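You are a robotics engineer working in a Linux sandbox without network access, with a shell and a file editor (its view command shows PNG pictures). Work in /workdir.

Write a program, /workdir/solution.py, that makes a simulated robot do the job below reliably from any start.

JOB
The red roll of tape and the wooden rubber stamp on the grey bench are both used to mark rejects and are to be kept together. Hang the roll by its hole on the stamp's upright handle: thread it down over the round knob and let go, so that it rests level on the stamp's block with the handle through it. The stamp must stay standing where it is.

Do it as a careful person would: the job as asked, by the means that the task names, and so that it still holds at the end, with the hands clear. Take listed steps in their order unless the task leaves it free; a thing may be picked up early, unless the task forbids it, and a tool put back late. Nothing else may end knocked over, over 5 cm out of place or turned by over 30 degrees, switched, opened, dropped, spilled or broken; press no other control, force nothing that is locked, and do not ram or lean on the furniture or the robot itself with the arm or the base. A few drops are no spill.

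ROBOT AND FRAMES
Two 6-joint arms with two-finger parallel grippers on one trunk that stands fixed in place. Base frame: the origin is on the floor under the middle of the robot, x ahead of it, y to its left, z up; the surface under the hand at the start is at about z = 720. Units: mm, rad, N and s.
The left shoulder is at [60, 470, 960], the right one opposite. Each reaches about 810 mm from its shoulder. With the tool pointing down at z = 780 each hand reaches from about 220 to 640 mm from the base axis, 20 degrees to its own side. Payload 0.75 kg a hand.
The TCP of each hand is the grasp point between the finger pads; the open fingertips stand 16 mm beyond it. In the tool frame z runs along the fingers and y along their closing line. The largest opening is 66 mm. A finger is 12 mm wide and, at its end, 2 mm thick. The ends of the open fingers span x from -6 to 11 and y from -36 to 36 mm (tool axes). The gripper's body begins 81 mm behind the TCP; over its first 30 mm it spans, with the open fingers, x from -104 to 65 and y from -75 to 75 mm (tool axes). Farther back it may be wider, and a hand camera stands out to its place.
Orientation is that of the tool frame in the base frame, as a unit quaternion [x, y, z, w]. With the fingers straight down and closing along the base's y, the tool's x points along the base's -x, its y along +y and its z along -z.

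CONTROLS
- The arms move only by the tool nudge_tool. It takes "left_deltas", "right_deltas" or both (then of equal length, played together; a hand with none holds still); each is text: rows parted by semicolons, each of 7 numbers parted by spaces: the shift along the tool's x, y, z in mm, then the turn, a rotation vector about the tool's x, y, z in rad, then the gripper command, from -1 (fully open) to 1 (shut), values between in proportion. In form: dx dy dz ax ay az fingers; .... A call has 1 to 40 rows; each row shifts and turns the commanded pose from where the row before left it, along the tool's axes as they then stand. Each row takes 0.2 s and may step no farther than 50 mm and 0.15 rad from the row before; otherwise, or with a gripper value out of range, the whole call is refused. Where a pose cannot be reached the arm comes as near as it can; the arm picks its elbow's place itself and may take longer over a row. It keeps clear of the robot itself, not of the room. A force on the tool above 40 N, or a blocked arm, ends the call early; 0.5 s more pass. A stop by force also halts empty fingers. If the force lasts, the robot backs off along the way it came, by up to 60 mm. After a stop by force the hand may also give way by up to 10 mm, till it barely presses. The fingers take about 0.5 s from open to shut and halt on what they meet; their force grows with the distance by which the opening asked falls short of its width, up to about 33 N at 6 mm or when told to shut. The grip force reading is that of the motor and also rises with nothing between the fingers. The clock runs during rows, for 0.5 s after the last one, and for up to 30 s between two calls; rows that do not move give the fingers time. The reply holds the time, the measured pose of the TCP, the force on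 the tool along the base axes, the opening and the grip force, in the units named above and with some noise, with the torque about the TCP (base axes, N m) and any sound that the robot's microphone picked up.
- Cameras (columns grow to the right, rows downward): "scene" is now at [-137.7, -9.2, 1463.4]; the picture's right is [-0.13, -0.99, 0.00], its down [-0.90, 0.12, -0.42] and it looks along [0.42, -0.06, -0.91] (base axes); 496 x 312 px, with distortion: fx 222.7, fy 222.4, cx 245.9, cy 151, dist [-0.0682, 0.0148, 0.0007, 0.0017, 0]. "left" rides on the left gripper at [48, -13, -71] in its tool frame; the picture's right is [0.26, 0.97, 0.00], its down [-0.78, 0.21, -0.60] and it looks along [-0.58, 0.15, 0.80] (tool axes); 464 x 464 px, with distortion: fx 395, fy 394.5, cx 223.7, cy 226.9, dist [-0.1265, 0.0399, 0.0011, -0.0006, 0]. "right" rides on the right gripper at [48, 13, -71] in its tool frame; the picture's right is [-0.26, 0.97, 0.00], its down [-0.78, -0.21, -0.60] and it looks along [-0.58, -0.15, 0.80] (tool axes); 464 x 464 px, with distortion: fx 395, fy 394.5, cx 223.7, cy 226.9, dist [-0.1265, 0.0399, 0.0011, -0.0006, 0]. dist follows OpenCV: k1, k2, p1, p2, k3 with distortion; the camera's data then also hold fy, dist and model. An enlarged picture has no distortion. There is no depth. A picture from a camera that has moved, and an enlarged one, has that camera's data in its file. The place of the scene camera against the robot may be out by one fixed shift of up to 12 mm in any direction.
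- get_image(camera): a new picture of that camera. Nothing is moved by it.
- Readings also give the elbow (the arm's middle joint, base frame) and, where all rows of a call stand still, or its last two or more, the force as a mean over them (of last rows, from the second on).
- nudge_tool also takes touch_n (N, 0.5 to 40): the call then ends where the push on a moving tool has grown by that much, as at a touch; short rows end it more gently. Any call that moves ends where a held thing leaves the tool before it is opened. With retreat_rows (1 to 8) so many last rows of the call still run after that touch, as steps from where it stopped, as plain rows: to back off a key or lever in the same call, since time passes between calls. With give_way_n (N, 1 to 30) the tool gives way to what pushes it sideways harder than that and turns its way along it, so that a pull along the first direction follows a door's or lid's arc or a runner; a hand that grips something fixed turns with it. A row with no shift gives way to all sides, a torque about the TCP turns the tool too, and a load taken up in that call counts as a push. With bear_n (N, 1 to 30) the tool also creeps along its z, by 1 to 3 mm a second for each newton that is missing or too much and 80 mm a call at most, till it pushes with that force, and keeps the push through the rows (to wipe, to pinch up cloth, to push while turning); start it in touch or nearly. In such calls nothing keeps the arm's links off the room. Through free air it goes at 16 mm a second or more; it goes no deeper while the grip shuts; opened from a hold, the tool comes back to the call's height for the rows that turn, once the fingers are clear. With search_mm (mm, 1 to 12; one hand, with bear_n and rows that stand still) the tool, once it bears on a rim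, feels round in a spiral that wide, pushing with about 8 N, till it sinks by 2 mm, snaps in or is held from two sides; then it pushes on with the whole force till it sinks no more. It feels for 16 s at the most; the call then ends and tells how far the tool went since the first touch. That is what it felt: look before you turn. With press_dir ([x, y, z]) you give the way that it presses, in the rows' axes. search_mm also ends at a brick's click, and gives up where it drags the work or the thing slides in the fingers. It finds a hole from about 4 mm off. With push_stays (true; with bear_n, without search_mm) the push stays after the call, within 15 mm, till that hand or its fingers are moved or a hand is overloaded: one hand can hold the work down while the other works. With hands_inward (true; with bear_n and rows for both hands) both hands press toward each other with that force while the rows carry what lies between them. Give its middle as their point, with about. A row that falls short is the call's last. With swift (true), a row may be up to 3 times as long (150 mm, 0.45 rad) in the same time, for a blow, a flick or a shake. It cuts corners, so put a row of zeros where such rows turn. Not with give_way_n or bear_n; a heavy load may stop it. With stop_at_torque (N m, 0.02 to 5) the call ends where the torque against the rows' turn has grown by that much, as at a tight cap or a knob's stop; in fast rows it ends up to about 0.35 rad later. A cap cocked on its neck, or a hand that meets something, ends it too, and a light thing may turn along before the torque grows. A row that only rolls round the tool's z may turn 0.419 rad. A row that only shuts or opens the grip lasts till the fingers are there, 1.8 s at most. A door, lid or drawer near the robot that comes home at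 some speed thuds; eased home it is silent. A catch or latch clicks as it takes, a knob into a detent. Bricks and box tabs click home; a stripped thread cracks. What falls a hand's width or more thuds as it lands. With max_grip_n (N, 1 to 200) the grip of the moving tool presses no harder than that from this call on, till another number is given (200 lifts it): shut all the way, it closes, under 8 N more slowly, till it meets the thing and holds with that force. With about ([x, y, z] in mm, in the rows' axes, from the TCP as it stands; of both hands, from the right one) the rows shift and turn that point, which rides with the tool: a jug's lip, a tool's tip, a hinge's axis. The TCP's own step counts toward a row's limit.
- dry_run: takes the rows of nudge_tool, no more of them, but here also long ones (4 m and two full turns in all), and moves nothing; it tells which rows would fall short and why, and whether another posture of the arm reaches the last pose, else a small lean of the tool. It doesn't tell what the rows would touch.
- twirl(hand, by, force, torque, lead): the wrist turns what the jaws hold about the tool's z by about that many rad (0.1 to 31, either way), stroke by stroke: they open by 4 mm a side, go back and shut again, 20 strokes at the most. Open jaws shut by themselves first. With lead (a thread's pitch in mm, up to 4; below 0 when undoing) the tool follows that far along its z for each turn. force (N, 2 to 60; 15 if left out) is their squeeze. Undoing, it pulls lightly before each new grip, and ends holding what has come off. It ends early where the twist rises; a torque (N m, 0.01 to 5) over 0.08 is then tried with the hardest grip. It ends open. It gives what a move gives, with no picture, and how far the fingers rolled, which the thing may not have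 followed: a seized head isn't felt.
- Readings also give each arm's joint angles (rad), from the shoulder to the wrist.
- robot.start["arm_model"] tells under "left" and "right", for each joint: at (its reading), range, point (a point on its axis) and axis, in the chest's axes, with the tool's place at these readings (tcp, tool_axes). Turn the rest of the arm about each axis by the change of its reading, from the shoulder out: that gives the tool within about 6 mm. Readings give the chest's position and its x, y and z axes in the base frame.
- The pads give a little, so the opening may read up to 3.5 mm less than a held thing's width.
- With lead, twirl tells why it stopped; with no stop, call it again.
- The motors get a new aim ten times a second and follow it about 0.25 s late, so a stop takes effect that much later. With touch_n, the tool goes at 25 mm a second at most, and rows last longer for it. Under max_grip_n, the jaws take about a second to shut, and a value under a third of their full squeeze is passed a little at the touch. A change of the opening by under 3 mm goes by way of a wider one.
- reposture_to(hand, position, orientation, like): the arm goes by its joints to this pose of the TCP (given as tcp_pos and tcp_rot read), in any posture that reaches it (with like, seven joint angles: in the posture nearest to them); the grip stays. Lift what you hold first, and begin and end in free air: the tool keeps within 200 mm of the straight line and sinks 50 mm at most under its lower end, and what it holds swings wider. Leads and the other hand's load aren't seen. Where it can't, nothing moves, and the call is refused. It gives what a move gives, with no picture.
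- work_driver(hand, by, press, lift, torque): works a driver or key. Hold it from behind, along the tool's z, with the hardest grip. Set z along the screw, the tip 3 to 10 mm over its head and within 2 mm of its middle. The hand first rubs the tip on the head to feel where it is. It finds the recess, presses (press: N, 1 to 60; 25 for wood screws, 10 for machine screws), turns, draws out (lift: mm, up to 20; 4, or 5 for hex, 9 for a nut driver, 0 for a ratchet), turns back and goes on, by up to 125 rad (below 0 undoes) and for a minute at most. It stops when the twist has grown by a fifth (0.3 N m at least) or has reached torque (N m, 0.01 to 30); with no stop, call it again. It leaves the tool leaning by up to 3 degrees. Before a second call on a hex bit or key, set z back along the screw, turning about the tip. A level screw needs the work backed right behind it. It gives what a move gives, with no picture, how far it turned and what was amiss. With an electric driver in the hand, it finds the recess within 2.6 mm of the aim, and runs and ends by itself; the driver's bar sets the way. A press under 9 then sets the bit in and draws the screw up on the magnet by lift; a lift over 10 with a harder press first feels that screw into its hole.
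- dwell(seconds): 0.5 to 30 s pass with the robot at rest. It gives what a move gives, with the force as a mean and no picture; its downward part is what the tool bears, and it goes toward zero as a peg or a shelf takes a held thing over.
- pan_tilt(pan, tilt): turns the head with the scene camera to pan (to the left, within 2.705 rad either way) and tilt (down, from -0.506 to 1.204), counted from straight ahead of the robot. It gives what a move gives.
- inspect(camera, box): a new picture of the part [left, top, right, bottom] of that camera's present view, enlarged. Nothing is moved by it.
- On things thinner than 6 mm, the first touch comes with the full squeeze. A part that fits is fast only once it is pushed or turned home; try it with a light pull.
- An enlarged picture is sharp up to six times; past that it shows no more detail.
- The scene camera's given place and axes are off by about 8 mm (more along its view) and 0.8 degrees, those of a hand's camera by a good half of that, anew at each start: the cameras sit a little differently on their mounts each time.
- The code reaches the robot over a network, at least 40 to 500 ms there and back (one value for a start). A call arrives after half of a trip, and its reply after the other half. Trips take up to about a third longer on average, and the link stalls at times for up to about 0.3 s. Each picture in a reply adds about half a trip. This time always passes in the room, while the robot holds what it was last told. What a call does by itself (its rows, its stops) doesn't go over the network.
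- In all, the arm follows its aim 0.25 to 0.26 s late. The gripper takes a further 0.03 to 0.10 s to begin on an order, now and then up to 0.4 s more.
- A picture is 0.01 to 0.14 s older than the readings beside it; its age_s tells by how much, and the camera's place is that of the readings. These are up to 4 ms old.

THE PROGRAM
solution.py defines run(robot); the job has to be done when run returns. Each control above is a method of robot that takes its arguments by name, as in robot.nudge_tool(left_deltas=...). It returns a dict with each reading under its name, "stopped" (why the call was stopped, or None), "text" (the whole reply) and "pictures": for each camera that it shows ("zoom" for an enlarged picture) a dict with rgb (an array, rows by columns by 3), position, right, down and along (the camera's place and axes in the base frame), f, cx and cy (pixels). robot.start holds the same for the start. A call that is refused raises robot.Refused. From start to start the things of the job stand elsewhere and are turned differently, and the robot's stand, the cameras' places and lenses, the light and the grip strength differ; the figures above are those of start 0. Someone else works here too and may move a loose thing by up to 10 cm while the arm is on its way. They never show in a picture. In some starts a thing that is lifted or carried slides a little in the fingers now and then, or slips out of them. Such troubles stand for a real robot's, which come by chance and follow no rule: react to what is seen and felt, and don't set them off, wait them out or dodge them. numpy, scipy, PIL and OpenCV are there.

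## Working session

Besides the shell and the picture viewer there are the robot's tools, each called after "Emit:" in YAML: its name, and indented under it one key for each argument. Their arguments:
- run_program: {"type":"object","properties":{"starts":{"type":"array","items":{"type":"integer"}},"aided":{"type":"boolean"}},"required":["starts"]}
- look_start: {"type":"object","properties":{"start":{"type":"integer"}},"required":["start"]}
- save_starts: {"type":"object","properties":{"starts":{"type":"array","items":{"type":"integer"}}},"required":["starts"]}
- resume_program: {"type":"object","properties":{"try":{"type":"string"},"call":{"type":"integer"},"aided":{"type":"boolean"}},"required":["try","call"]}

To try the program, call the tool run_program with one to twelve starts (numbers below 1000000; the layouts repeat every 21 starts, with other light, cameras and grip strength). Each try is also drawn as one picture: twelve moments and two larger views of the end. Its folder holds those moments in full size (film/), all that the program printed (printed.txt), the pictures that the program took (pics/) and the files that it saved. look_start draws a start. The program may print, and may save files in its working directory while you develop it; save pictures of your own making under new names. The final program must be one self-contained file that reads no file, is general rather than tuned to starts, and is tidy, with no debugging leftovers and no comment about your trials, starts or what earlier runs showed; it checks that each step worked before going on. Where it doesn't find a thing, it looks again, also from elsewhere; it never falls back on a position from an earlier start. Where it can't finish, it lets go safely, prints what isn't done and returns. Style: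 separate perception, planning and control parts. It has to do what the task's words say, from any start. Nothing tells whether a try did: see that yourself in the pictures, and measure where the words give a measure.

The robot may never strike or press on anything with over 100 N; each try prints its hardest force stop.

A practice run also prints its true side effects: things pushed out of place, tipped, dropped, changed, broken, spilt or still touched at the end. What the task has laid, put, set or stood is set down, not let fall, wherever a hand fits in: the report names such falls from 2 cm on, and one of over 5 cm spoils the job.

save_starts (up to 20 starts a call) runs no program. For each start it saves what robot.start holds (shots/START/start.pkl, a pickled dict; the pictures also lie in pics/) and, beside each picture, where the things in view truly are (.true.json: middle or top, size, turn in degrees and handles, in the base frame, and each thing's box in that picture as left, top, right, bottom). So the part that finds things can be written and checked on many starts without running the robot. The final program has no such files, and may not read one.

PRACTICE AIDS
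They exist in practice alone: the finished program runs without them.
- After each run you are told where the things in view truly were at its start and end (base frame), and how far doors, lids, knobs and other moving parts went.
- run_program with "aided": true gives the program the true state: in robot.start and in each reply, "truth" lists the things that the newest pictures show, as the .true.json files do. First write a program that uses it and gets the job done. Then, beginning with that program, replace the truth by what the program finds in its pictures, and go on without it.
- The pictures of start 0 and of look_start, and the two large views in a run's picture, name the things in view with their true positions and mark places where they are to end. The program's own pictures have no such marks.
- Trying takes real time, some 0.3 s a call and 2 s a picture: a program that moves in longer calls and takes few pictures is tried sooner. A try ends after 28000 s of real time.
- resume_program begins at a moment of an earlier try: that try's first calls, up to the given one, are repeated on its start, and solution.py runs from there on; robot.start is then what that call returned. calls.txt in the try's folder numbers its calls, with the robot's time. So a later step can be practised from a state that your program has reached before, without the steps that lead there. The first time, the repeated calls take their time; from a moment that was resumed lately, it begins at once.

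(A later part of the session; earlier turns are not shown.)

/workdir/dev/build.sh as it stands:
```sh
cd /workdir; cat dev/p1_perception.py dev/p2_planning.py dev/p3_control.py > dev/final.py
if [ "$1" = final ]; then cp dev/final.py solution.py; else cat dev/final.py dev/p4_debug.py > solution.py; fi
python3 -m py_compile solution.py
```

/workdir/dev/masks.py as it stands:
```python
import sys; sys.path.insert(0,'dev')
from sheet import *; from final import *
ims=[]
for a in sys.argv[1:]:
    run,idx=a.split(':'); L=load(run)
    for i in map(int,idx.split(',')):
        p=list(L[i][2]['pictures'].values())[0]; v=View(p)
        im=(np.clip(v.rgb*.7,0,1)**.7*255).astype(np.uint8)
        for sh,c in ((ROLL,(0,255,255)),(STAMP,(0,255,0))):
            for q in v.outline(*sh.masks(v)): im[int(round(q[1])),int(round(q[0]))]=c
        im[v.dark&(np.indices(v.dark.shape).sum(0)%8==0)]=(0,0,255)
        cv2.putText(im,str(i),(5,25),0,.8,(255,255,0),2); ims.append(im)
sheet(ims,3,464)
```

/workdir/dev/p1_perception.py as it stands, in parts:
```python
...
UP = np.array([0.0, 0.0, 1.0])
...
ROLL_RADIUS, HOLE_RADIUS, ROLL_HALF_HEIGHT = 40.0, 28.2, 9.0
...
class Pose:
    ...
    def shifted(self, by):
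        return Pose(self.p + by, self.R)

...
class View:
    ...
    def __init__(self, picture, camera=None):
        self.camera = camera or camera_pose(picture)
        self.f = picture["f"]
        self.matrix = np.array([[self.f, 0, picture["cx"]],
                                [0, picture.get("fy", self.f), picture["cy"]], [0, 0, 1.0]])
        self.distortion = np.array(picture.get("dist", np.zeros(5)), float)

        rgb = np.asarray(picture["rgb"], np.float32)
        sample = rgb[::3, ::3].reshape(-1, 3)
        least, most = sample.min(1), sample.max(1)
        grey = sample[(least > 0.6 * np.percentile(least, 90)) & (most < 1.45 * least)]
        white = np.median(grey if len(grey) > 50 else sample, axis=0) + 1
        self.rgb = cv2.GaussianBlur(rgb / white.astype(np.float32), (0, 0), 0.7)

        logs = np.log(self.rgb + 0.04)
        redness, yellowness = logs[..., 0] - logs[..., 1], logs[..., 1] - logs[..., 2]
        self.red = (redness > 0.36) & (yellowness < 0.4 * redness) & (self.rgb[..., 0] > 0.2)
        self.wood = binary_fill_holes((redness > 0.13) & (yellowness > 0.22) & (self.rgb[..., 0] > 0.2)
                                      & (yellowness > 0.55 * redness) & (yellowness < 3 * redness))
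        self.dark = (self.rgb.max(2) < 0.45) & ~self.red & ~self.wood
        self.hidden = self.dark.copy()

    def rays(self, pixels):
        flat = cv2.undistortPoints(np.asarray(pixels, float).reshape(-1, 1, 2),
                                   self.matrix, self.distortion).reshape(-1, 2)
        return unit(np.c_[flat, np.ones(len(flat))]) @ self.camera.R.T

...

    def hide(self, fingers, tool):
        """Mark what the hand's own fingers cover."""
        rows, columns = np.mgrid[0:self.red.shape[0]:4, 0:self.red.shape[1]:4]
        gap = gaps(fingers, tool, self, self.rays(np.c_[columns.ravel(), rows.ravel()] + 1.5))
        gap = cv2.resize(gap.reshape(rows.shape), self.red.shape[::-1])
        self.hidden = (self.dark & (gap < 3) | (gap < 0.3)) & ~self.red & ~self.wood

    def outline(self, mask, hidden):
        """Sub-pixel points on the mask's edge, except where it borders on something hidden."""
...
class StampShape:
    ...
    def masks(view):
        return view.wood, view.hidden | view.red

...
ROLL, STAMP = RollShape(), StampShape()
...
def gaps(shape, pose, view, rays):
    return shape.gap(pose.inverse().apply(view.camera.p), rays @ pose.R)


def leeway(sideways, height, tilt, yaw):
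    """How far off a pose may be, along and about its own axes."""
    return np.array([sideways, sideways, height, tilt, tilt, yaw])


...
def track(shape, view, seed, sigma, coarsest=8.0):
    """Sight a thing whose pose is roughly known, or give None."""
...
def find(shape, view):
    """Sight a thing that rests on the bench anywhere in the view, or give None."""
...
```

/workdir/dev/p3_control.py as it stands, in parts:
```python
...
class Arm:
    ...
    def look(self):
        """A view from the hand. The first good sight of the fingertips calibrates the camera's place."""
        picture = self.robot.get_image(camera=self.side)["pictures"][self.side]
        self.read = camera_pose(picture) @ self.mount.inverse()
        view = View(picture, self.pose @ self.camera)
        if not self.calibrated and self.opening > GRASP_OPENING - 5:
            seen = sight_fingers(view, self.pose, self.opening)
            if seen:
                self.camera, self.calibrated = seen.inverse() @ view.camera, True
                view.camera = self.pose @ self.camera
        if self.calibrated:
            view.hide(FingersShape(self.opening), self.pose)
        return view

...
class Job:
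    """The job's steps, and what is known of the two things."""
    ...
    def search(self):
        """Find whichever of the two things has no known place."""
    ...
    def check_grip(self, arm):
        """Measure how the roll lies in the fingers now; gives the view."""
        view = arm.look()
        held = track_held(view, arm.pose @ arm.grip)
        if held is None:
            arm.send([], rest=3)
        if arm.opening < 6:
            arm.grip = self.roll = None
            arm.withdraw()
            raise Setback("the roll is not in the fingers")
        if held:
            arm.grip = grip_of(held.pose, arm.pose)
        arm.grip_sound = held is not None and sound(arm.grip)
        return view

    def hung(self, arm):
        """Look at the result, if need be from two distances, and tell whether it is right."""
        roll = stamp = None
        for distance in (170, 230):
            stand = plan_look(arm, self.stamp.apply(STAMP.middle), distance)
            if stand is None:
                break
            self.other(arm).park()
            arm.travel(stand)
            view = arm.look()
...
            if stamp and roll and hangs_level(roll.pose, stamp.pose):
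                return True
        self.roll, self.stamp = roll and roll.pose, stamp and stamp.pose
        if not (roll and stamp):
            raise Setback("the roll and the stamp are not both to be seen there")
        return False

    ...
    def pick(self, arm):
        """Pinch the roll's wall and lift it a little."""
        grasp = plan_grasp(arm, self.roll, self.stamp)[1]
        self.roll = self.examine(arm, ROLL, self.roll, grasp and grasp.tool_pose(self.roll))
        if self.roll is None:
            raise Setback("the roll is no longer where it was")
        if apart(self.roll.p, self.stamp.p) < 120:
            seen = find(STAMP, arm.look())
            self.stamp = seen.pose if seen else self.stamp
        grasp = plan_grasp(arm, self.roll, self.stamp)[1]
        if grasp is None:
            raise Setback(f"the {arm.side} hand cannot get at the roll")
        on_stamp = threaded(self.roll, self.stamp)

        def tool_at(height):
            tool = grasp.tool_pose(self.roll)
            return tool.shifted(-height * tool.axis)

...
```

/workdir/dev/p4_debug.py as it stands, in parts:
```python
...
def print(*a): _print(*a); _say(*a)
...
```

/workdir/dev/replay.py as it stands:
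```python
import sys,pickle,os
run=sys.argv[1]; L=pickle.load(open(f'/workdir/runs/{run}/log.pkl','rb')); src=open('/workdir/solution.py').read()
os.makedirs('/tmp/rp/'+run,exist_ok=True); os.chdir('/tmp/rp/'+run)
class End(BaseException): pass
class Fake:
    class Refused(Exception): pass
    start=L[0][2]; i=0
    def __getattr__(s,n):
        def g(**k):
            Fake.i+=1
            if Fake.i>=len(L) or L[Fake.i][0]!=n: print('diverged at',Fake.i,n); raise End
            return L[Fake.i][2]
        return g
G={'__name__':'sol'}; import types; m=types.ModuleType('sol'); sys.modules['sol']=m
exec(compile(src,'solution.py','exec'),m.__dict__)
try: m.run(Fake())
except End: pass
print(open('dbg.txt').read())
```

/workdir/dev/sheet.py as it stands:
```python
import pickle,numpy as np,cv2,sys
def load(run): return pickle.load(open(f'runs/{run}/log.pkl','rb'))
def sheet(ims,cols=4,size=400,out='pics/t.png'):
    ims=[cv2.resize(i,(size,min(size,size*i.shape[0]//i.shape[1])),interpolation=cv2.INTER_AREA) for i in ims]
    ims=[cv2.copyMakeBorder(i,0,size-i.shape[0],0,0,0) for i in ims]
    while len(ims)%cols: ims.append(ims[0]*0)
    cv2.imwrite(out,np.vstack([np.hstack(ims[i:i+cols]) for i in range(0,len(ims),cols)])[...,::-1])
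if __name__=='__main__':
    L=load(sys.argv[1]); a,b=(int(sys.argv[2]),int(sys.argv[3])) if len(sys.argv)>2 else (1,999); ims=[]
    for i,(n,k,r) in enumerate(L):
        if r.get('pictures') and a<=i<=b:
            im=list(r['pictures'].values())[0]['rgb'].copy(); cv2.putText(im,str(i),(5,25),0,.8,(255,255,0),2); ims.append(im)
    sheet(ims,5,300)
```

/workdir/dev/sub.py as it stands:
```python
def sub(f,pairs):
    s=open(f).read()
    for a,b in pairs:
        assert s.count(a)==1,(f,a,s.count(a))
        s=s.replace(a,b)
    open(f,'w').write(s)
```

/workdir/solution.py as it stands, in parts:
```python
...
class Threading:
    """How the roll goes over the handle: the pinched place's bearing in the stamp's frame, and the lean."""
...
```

```bash
cd /workdir; cat > dev/brief.py <<'E'
import sys,glob,re
for pat in sys.argv[1:]:
  for d in sorted(glob.glob(f'runs/{pat}*'),key=lambda s:int(s.split('start')[1])):
    L=open(d+'/dbg.txt').read().splitlines(); print('==',d)
    rel=[l for l in L if 'REL' in l]
    for i,l in enumerate(L):
        if 'Setback' in l or 'Not done' in l or 'RESULT' in l or 'Error' in l: print('  ',l[:150])
    if rel:
        print('   n',len(rel),'last',re.search(r'REL.*lean \S+',rel[-1]).group(0),'grip',re.search(r'grip (.*) Troll',rel[-1]).group(1))
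        print('   path',' '.join(re.search(r'REL (\[.*?\])',l).group(1).replace('  ',' ') for l in rel))
E
python3 dev/brief.py 014
```

```text
== runs/014_start1
   [51 73s] RESULT [ 7.2 -2.6  6. ] 4.0 T rel[-1.8  2.6  9. ] tilt 0 st[314.0, -1.0, 759.0] 0
   n 8 last REL [-1.4  3.8 19.5] err [0.8 0.5 1.5] lean 20.0 grip [ 0.7 33.1 12.3] [ 3.2 -0.6] w 12.1
   path [ -0.4  3.1 105.5] [-0.2 4.9 92.3] [-1.6 3.3 80.1] [ 0.3 3. 62.9] [ 0.4 3.2 52.4] [-3.  2.7 42.4] [-0.4 3. 30. ] [-1.4 3.8 19.5]
== runs/014_start2
   [63 97s] RESULT [ 0.6  2.5 15.9] 0.6 T rel[ 1.3 -0.4  9. ] tilt 0 st[396.0, 122.0, 759.0] 0
   n 8 last REL [-0.3  2.9 16.3] err [-1.1  0.2  1.3] lean 20.3 grip [  0.9 -32.7  10.7] [11.1  0.6] w 11.7
   path [ 0.3  5.3 106.2] [-0.1 4.9 94. ] [-0.5 3.5 79.3] [-1.3 3.3 63.2] [-0.6 3.2 53.7] [-0.6 3.6 39.5] [-1.7 2.8 28. ] [-0.3 2.9 16.3]
== runs/014_start3
   [92 136s] RESULT [-4.7 -0.9  4.8] 1.3 T rel[1.9 1.1 9. ] tilt 0 st[357.0, 215.0, 759.0] 0
   n 11 last REL [ 0.1  3.7 16.8] err [-0.2  1.5  0.8] lean 20.0 grip [  1.1 -33.2  10.8] [0.8 0.2] w 11.3
   path [ -1.4  4.6 104.9] [ 2.2 5.2 94.1] [-4.  0.7 78.3] [ -0.7  1.8 102.2] [-1.7 1.4 94.3] [ 0.8 4.2 80.3] [-3.7 2.2 62. ] [ 0.1 3.8 53.7] [ 1.6 4.9 42.1] [ 0.6 4.5 28.2] [ 0.1 3.7 16.8]
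== runs/014_start5
   [99 141s] RESULT [-2.7 -2.3  6.2] 2.7 T rel[-1.5  2.6  9. ] tilt 0 st[307.0, 89.0, 759.0] 0
   n 11 last REL [-1.1  4.3 15. ] err [-0.2  0.3 -0. ] lean 19.7 grip [  0.5 -33.2  12.9] [2.7 0.4] w 12.3
   path [ -3.4  1.2 103.9] [-2.8 6.8 95. ] [-0.9 2.9 81.1] [-1.7 1.6 65.8] [-2.1 3.6 52.6] [-2.7 3.9 40.9] [-2.  4.7 29.2] [-1.5 5. 16.5] [-3.1 0.9 37.5] [-2.9 0.7 31.1] [-1.1 4.3 15. ]
== runs/014_start6
   [17 28s] Setback: the roll has moved.
   [102 147s] RESULT [-2.2 -1.6  6.4] 1.7 T rel[1.6 1.6 9. ] tilt 0 st[288.0, 145.0, 759.0] 0
   n 8 last REL [ 1.3  2.7 16.7] err [-0.2  1.   1.7] lean 20.3 grip [  1.8 -32.9  15.4] [-3.8  1. ] w 12.0
   path [ 1.3  5.5 104. ] [ 1.  1.5 91.1] [-0.2 4.9 80.4] [-0.2 5.2 63. ] [ 1.7 4.1 52. ] [ 1.  3.8 39.5] [ 0.2 3. 26.8] [ 1.3 2.7 16.7]
== runs/014_start7
   [51 78s] RESULT [-1.3 -4.6  8.7] 1.5 T rel[-0.1 -4.   9. ] tilt 0 st[273.0, 81.0, 759.0] 0
   n 8 last REL [ 1.3  3.4 17.9] err [0.4 0.3 2.9] lean 20.2 grip [ 1.9 33.  13.2] [ 1.4 -0.5] w 11.7
   path [ 0.2  3.9 104.3] [-1.5 2.5 94.8] [-0.4 5.5 80.2] [-1.1 5.3 62.5] [-0.  5.2 49. ] [ 0.1 2.7 40.7] [-0.2 3.3 28.2] [ 1.3 3.4 17.9]
== runs/014_start8
   [86 110s] RESULT [1.3 3.8 8.7] 2.7 T rel[-2.5 -3.7  9. ] tilt 0 st[333.0, 123.0, 759.0] 0
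   n 8 last REL [ 1.4  5.7 16.5] err [-1.6  2.9  2.5] lean 19.9 grip [  0.8 -32.9  13.6] [-2.5  1. ] w 10.8
   path [ 0.8  4.8 102.8] [ 1.  5. 89.1] [ 1.1 6.4 81.9] [-0.  6.1 62.8] [ 0.4 6.5 51.5] [ 1.  2.2 37.7] [ 1.8 6.6 26.1] [ 1.4 5.7 16.5]
```

```bash
cd /workdir; for s in 1 2 3 5 8; do grep -B3 RESULT runs/014_start$s/dbg.txt | cut -c1-170; done; python3 dev/masks.py 014_start1:51 014_start2:63 014_start3:92 014_start5:99 014_start6:102 014_start8:86
```

```text
[50 73s] move right [326.6 -31.9 850. ] err [ 1.6 -2.7  1. ] b [  4 -23   8  10  -6  -5] T 
[51 73s] track stamp [316.   -3.1 737.8] ax[1.1 3.9] m0.90 o0.94 s0.72 sd0.7/0.6 
[51 73s] track roll [320.7   3.4 743.3] ax[-0.1  0.1] m0.92 o0.96 s0.81 sd0.3/0.5 
[51 73s] RESULT [ 7.2 -2.6  6. ] 4.0 T rel[-1.8  2.6  9. ] tilt 0 st[314.0, -1.0, 759.0] 0
[62 97s] move left [405.2 148.  850. ] err [1.4 2.  1.1] b [  0 -14   5   4  -4   0] T 
[63 97s] track stamp [396.5 119.4 725.8] ax[-0.2  0.5] m0.97 o0.93 s0.87 sd1.0/0.6 
[63 97s] track roll [398.2 121.4 741.7] ax[-0.7  0.1] m0.90 o0.94 s0.86 sd0.3/0.6 
[63 97s] RESULT [ 0.6  2.5 15.9] 0.6 T rel[ 1.3 -0.4  9. ] tilt 0 st[396.0, 122.0, 759.0] 0
[91 136s] move left [358.8 247.4 850. ] err [0.8 0.4 2.1] b [ 1 -7  2 -7 -7  4] T 
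[92 136s] track stamp [357.7 214.1 740.6] ax[ 0.5 -1.1] m1.00 o0.97 s0.77 sd0.5/0.3 
[92 136s] track roll [361.1 210.5 745.3] ax[-0.5 -0.2] m0.94 o0.95 s0.80 sd0.3/0.5 
[92 136s] RESULT [-4.7 -0.9  4.8] 1.3 T rel[1.9 1.1 9. ] tilt 0 st[357.0, 215.0, 759.0] 0
[98 141s] move left [334.6  99.6 850. ] err [ 1.  -0.5  3. ] b [  1 -16   9  -5  -8  -3] T 
[99 141s] track stamp [307.4  90.7 738.7] ax[-1.2 -2.9] m0.97 o0.98 s0.82 sd0.5/0.3 
[99 141s] track roll [308.1  86.9 744.7] ax[-0.5 -0.3] m0.90 o0.94 s0.77 sd0.3/0.5 
[99 141s] RESULT [-2.7 -2.3  6.2] 2.7 T rel[-1.5  2.6  9. ] tilt 0 st[307.0, 89.0, 759.0] 0
[85 110s] move left [370.5 138.4 850. ] err [-0.8  0.2  0.4] b [ -4 -10   6  -1  -7  -5] T 
[86 110s] track stamp [329.9 114.7 730.4] ax[0.7 1.9] m0.65 o0.92 s0.74 sd1.1/1.2 
[86 110s] track roll [332.6 112.  739.1] ax[-0.5 -0.5] m0.92 o0.96 s0.79 sd0.3/0.4 
[86 110s] RESULT [1.3 3.8 8.7] 2.7 T rel[-2.5 -3.7  9. ] tilt 0 st[333.0, 123.0, 759.0] 0
```

View /workdir/pics/t.png

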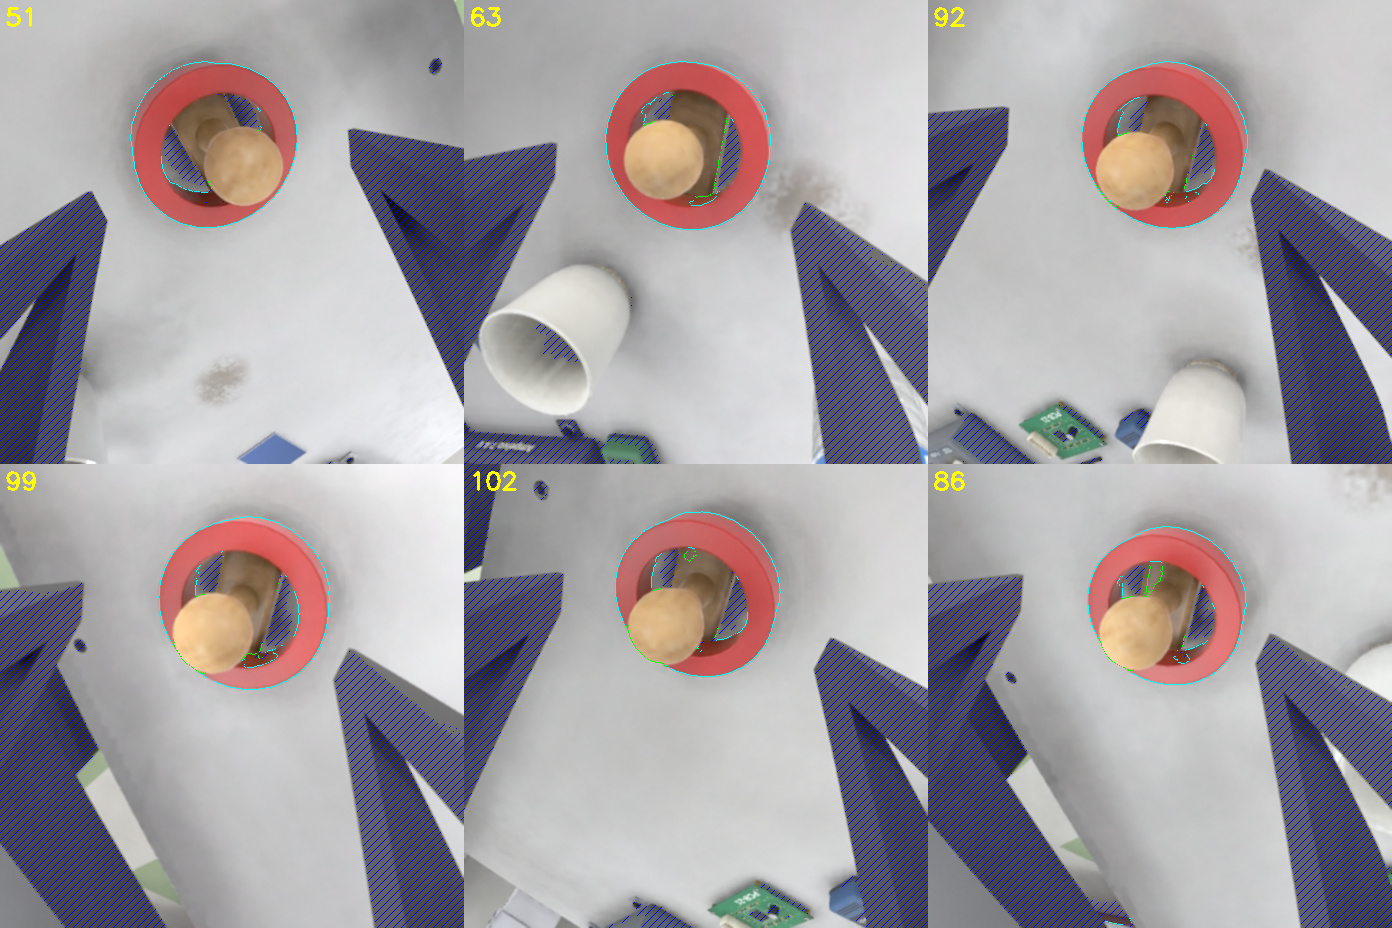

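```bash
cd /workdir; PYTHONPATH=dev python3 - <<'E'
from sub import sub
sub('dev/p1_perception.py',[
('''        self.hidden = self.dark.copy()
''','''        self.hidden = self.dark  # what may be covering either thing
        self.red_cover = self.red  # what may be covering the stamp
'''),
('''    def hide(self, fingers, tool):
        """Mark what the hand's own fingers cover."""
        rows, columns = np.mgrid[0:self.red.shape[0]:4, 0:self.red.shape[1]:4]
        gap = gaps(fingers, tool, self, self.rays(np.c_[columns.ravel(), rows.ravel()] + 1.5))
        gap = cv2.resize(gap.reshape(rows.shape), self.red.shape[::-1])
        self.hidden = (self.dark & (gap < 3) | (gap < 0.3)) & ~self.red & ~self.wood
''','''    def gap_map(self, shape, pose):
        rows, columns = np.mgrid[0:self.red.shape[0]:4, 0:self.red.shape[1]:4]
        gap = gaps(shape, pose, self, self.rays(np.c_[columns.ravel(), rows.ravel()] + 1.5))
        return cv2.resize(gap.reshape(rows.shape), self.red.shape[::-1])

    def place_fingers(self, fingers, tool):
        """With the fingers' pose known, other dark things no longer count as cover."""
        gap = self.gap_map(fingers, tool)
        self.hidden = (self.dark & (gap < 3) | (gap < 0.3)) & ~self.red & ~self.wood

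    def place_roll(self, roll):
        """With the roll's pose known, wood ends at red for another reason only along the roll's outline."""
        self.red_cover = self.red & (np.abs(self.gap_map(ROLL, roll)) < 3)
'''),
('return view.wood, view.hidden | view.red','return view.wood, view.hidden | view.red_cover'),
])
sub('dev/p3_control.py',[
('view.hide(','view.place_fingers('),
('''            stamp = track(STAMP, view, self.stamp, leeway(8, 4, 0.05, 0.1)) or find(STAMP, view)
            roll = track(ROLL, view, self.stamp.shifted(ROLL_HALF_HEIGHT * UP), leeway(10, 10, 0.2, 0.1)) or find(ROLL, view)
''','''            roll = track(ROLL, view, self.stamp.shifted(ROLL_HALF_HEIGHT * UP), leeway(10, 10, 0.2, 0.1)) or find(ROLL, view)
            if roll:
                view.place_roll(roll.pose)
            stamp = track(STAMP, view, self.stamp, leeway(8, 4, 0.05, 0.1)) or find(STAMP, view)
'''),
])
E
sh dev/build.sh; for s in 1 2 3 5 6 7 8; do python3 dev/replay.py 014_start$s | grep -B2 RESULT | cut -c1-170; done
```

```text
[51 73s] track roll [320.7   3.4 743.3] ax[-0.1  0.1] m0.92 o0.96 s0.81 sd0.3/0.5 
[51 73s] track stamp [316.6  -1.3 738.1] ax[0.6 1.5] m0.92 o0.97 s0.76 sd1.8/2.3 
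[51 73s] RESULT [ 5.6 -2.5  5.3] 1.5 T rel[-1.8  2.6  9. ] tilt 0 st[314.0, -1.0, 759.0] 0
[63 97s] track roll [398.2 121.4 741.7] ax[-0.7  0.1] m0.90 o0.94 s0.86 sd0.3/0.6 
[63 97s] track stamp [394.7 122.7 735.7] ax[2.3 0.6] m0.88 o0.96 s0.82 sd0.9/0.3 
[63 97s] RESULT [3.5 0.5 6.1] 3.0 T rel[ 1.3 -0.4  9. ] tilt 0 st[396.0, 122.0, 759.0] 0
[92 136s] track roll [361.1 210.5 745.3] ax[-0.5 -0.2] m0.94 o0.95 s0.80 sd0.3/0.5 
[92 136s] track stamp [357.8 213.6 739.8] ax[ 0.7 -1. ] m1.00 o0.98 s0.78 sd0.5/0.4 
[92 136s] RESULT [-4.3 -1.   5.6] 1.5 T rel[1.9 1.1 9. ] tilt 0 st[357.0, 215.0, 759.0] 0
[99 141s] track roll [308.1  86.9 744.7] ax[-0.5 -0.3] m0.90 o0.94 s0.77 sd0.3/0.5 
[99 141s] track stamp [307.5  90.7 738.8] ax[-1.1 -3. ] m0.97 o0.97 s0.81 sd0.5/0.3 
[99 141s] RESULT [-2.7 -2.2  6.1] 2.8 T rel[-1.5  2.6  9. ] tilt 0 st[307.0, 89.0, 759.0] 0
[102 147s] track roll [289.  142.4 743.1] ax[-0.4 -0.4] m0.95 o0.95 s0.78 sd0.3/0.4 
[102 147s] track stamp [287.1 144.1 736.8] ax[0.1 1.3] m0.89 o0.95 s0.77 sd1.4/1.8 
[102 147s] RESULT [-2.2 -1.5  6.2] 1.7 T rel[1.6 1.6 9. ] tilt 0 st[288.0, 145.0, 759.0] 0
[51 78s] track roll [275.9  76.4 748. ] ax[0.9 0.7] m0.89 o0.94 s0.77 sd0.3/0.5 
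[51 78s] track stamp [274.7  80.2 741. ] ax[ 2.  -0.1] m0.98 o0.98 s0.83 sd0.6/0.7 
[51 78s] RESULT [ 1.1 -3.8  7.1] 1.4 T rel[-0.1 -4.   9. ] tilt 0 st[273.0, 81.0, 759.0] 0
[86 110s] track roll [332.6 112.  739.1] ax[-0.5 -0.5] m0.92 o0.96 s0.79 sd0.3/0.4 
[86 110s] track stamp [331.2 115.6 732.8] ax[1.6 1.3] m0.72 o0.91 s0.74 sd1.3/1.6 
[86 110s] RESULT [2.5 3.  6.3] 2.8 T rel[-2.5 -3.7  9. ] tilt 0 st[333.0, 123.0, 759.0] 0
```

```bash
cd /workdir; PYTHONPATH=dev python3 - <<'E'
from sub import sub
sub('dev/p3_control.py',[
('''            seen = find(STAMP, arm.look())
            self.stamp = seen.pose if seen else self.stamp
''','''            view = arm.look()
            view.place_roll(self.roll)
            seen = track(STAMP, view, self.stamp, leeway(8, 4, 0.1, 0.1)) or find(STAMP, view)
            self.stamp = seen.pose if seen else self.stamp
'''),
])
E
cat > dev/x_offcentre.py <<'E'

_rp=Threading.roll_pose; _OFF=[7.0]; _lg=Job.let_go
def _rp2(self,stamp,height):
    return _rp(self,stamp,height).shifted(stamp.R[:,0]*_OFF[0]*(height!=0 and height<60))
def _lg2(self,arm,openings):
    _lg(self,arm,openings)
    if len(openings)>1: _OFF[0]=0
Threading.roll_pose=_rp2; Job.let_go=_lg2
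E
sh dev/build.sh; cat dev/x_offcentre.py >> solution.py
```

```text
(no output)
```

Emit:
run_program:
  starts: [7,15,19]
  aided: true

```text
start 7: the program ran to its end; ended at 152 s after 85 calls; force stops 0; side effects: none; picture: runs/015_start7/film.png
truly, at the start (base frame, mm): roll of marking tape middle [317.0, -187.0, 729.0], turned 126.0 degrees; rubber stamp middle [273.0, 80.0, 759.0], turned 1.0 degrees; lid middle [538.0, 210.0, 930.0], turned -70.0 degrees; small white cup middle [438.0, 50.0, 759.0], turned -90.0 degrees; test button middle [492.0, -340.0, 772.0], slid to -0.0 (shut 0.0, open 4.0); water bottle middle [538.0, 210.0, 826.0], turned -70.0 degrees; circuit board middle [438.0, -170.0, 729.0], turned -86.0 degrees; battery pack middle [478.0, -50.0, 731.0], turned -80.0 degrees; flash button middle [492.0, -390.0, 772.0], slid to -0.0 (shut 0.0, open 4.0); hex key middle [513.0, -210.0, 722.0], turned -85.0 degrees; battery pack middle [608.0, 15.0, 731.0], turned -95.0 degrees; aluminium plate middle [428.0, 320.0, 721.0], turned -96.0 degrees; tester lid middle [628.0, -420.0, 800.0], turned to -0.0 degrees (shut 0.0, open 100.0); tester lid clamp middle [571.0, -518.0, 817.0], turned to 90.0 degrees (shut 0.0, open 90.0); sprung pin bed middle [630.0, -420.0, 768.0], slid to -0.0 (shut 0.0, open 1.0); circuit board middle [678.0, 100.0, 729.0], turned 3.0 degrees
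truly, at the end (base frame, mm): roll of marking tape middle [280.0, 79.0, 746.0], turned 61.0 degrees; rubber stamp middle [273.0, 80.0, 759.0], turned 2.0 degrees; lid middle [538.0, 210.0, 930.0], turned -70.0 degrees; flash button middle [492.0, -390.0, 772.0], slid to -0.0 (shut 0.0, open 4.0); test button middle [492.0, -340.0, 772.0], slid to -0.0 (shut 0.0, open 4.0); aluminium plate middle [428.0, 320.0, 721.0], turned -96.0 degrees; inspect button middle [550.0, 470.0, 787.0], slid to -0.0 (shut 0.0, open 4.0); water bottle middle [538.0, 210.0, 826.0], turned -70.0 degrees; aluminium plate middle [528.0, 340.0, 721.0], turned -82.0 degrees; tester lid clamp middle [571.0, -518.0, 817.0], turned to 90.0 degrees (shut 0.0, open 90.0); engrave button middle [550.0, 550.0, 787.0], slid to -0.0 (shut 0.0, open 4.0); circuit board middle [438.0, -170.0, 729.0], turned -86.0 degrees; hex key middle [513.0, -210.0, 722.0], turned -85.0 degrees; tester lid middle [628.0, -420.0, 800.0], turned to -0.0 degrees (shut 0.0, open 100.0); reset button middle [630.0, 445.0, 787.0], slid to -0.0 (shut 0.0, open 4.0); sprung pin bed middle [630.0, -420.0, 768.0], slid to -0.0 (shut 0.0, open 1.0)
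truly, parts that move: test button slides from 0 (shut) to 4 (open) mm: -0 at the start, -0 to -0 on the way, -0 at the end; flash button slides from 0 (shut) to 4 (open) mm: -0 at the start, -0 to -0 on the way, -0 at the end; tester lid turns from 0 (shut) to 100 (open) degrees: -0 at the start, -0 to -0 on the way, -0 at the end; tester lid clamp turns from 0 (shut) to 90 (open) degrees: 90 at the start, 90 to 90 on the way, 90 at the end; sprung pin bed slides from 0 (shut) to 1 (open) mm: -0 at the start, -0 to -0 on the way, -0 at the end; inspect button slides from 0 (shut) to 4 (open) mm: -0 at the start, -0 to -0 on the way, -0 at the end; reset button slides from 0 (shut) to 4 (open) mm: -0 at the start, -0 to -0 on the way, -0 at the end; engrave button slides from 0 (shut) to 4 (open) mm: -0 at the start, -0 to -0 on the way, -0 at the end
Setback: the roll has moved.
Done: the roll rests level on the stamp's block, with the handle through it.

start 15: the program ran to its end; ended at 74 s after 52 calls; force stops 0; side effects: none; picture: runs/015_start15/film.png
truly, at the start (base frame, mm): roll of marking tape middle [287.0, -55.0, 729.0], turned -22.0 degrees; rubber stamp middle [397.0, 187.0, 759.0], turned 63.0 degrees; lid middle [603.0, 210.0, 930.0], turned -70.0 degrees; small white cup middle [503.0, 50.0, 759.0], turned -90.0 degrees; water bottle middle [603.0, 210.0, 826.0], turned -70.0 degrees; battery pack middle [543.0, -50.0, 731.0], turned -80.0 degrees; circuit board middle [503.0, -170.0, 729.0], turned -86.0 degrees; aluminium plate middle [493.0, 320.0, 721.0], turned -96.0 degrees; hex key middle [578.0, -210.0, 722.0], turned -85.0 degrees; aluminium plate middle [593.0, 340.0, 721.0], turned -82.0 degrees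; test button middle [542.0, -340.0, 772.0], slid to -0.0 (shut 0.0, open 4.0); inspect button middle [600.0, 470.0, 787.0], slid to -0.0 (shut 0.0, open 4.0); battery pack middle [673.0, 15.0, 731.0], turned -95.0 degrees; flash button middle [542.0, -390.0, 772.0], slid to -0.0 (shut 0.0, open 4.0)
truly, at the end (base frame, mm): roll of marking tape middle [403.0, 191.0, 746.0], turned 165.0 degrees; rubber stamp middle [397.0, 187.0, 759.0], turned 63.0 degrees; flash button middle [542.0, -390.0, 772.0], slid to -0.0 (shut 0.0, open 4.0); test button middle [542.0, -340.0, 772.0], slid to -0.0 (shut 0.0, open 4.0); aluminium plate middle [493.0, 320.0, 721.0], turned -96.0 degrees; lid middle [603.0, 210.0, 930.0], turned -70.0 degrees; inspect button middle [600.0, 470.0, 787.0], slid to -0.0 (shut 0.0, open 4.0); water bottle middle [603.0, 210.0, 826.0], turned -70.0 degrees; circuit board middle [503.0, -170.0, 729.0], turned -86.0 degrees; tester lid clamp middle [621.0, -518.0, 817.0], turned to 90.0 degrees (shut 0.0, open 90.0); aluminium plate middle [593.0, 340.0, 721.0], turned -82.0 degrees; hex key middle [578.0, -210.0, 722.0], turned -85.0 degrees; tester lid middle [678.0, -420.0, 800.0], turned to -0.0 degrees (shut 0.0, open 100.0); reset button middle [680.0, 445.0, 787.0], slid to -0.0 (shut 0.0, open 4.0); sprung pin bed middle [680.0, -420.0, 768.0], slid to -0.0 (shut 0.0, open 1.0); small white cup middle [503.0, 50.0, 759.0], turned -90.0 degrees
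truly, parts that move: test button slides from 0 (shut) to 4 (open) mm: -0 at the start, -0 to -0 on the way, -0 at the end; inspect button slides from 0 (shut) to 4 (open) mm: -0 at the start, -0 to -0 on the way, -0 at the end; flash button slides from 0 (shut) to 4 (open) mm: -0 at the start, -0 to -0 on the way, -0 at the end; engrave button slides from 0 (shut) to 4 (open) mm: -0 at the start, -0 to -0 on the way, -0 at the end; reset button slides from 0 (shut) to 4 (open) mm: -0 at the start, -0 to -0 on the way, -0 at the end; main switch turns from 0 (shut) to 90 (open) degrees: 0 at the start, 0 to 0 on the way, 0 at the end; tester lid turns from 0 (shut) to 100 (open) degrees: -0 at the start, -0 to -0 on the way, -0 at the end; sprung pin bed slides from 0 (shut) to 1 (open) mm: -0 at the start, -0 to -0 on the way, -0 at the end
Done: the roll rests level on the stamp's block, with the handle through it.

start 19: the program ran to its end; ended at 216 s after 184 calls; force stops 0; side effects: none; picture: runs/015_start19/film.png
truly, at the start (base frame, mm): roll of marking tape middle [369.0, -122.0, 729.0], turned 40.0 degrees; rubber stamp middle [423.0, 67.0, 759.0], turned 164.0 degrees; small white cup middle [607.0, -50.0, 759.0], turned -90.0 degrees; circuit board middle [607.0, -270.0, 729.0], turned -86.0 degrees; battery pack middle [647.0, -150.0, 731.0], turned -80.0 degrees; test button middle [592.0, -440.0, 772.0], slid to -0.0 (shut 0.0, open 4.0)
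truly, at the end (base frame, mm): roll of marking tape middle [417.0, 64.0, 746.0], turned 168.0 degrees; rubber stamp middle [419.0, 68.0, 759.0], turned 168.0 degrees; test button middle [592.0, -440.0, 772.0], slid to -0.0 (shut 0.0, open 4.0); flash button middle [592.0, -490.0, 772.0], slid to -0.0 (shut 0.0, open 4.0); inspect button middle [650.0, 370.0, 787.0], slid to -0.0 (shut 0.0, open 4.0); engrave button middle [650.0, 450.0, 787.0], slid to -0.0 (shut 0.0, open 4.0); circuit board middle [607.0, -270.0, 729.0], turned -86.0 degrees; aluminium plate middle [597.0, 220.0, 721.0], turned -96.0 degrees; hex key middle [682.0, -310.0, 722.0], turned -85.0 degrees
truly, parts that move: test button slides from 0 (shut) to 4 (open) mm: -0 at the start, -0 to -0 on the way, -0 at the end; inspect button slides from 0 (shut) to 4 (open) mm: -0 at the start, -0 to -0 on the way, -0 at the end; engrave button slides from 0 (shut) to 4 (open) mm: -0 at the start, -0 to -0 on the way, -0 at the end; main switch turns from 0 (shut) to 90 (open) degrees: 0 at the start, 0 to 0 on the way, 0 at the end; flash button slides from 0 (shut) to 4 (open) mm: -0 at the start, -0 to -0 on the way, -0 at the end; reset button slides from 0 (shut) to 4 (open) mm: -0 at the start, -0 to -0 on the way, -0 at the end
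Setback: the roll does not rest level on the block.
Setback: the stamp has moved.
Setback: the roll has slid too far in the fingers.
Setback: the roll has slid too far in the fingers.
Done: the roll rests level on the stamp's block, with the handle through it.
```

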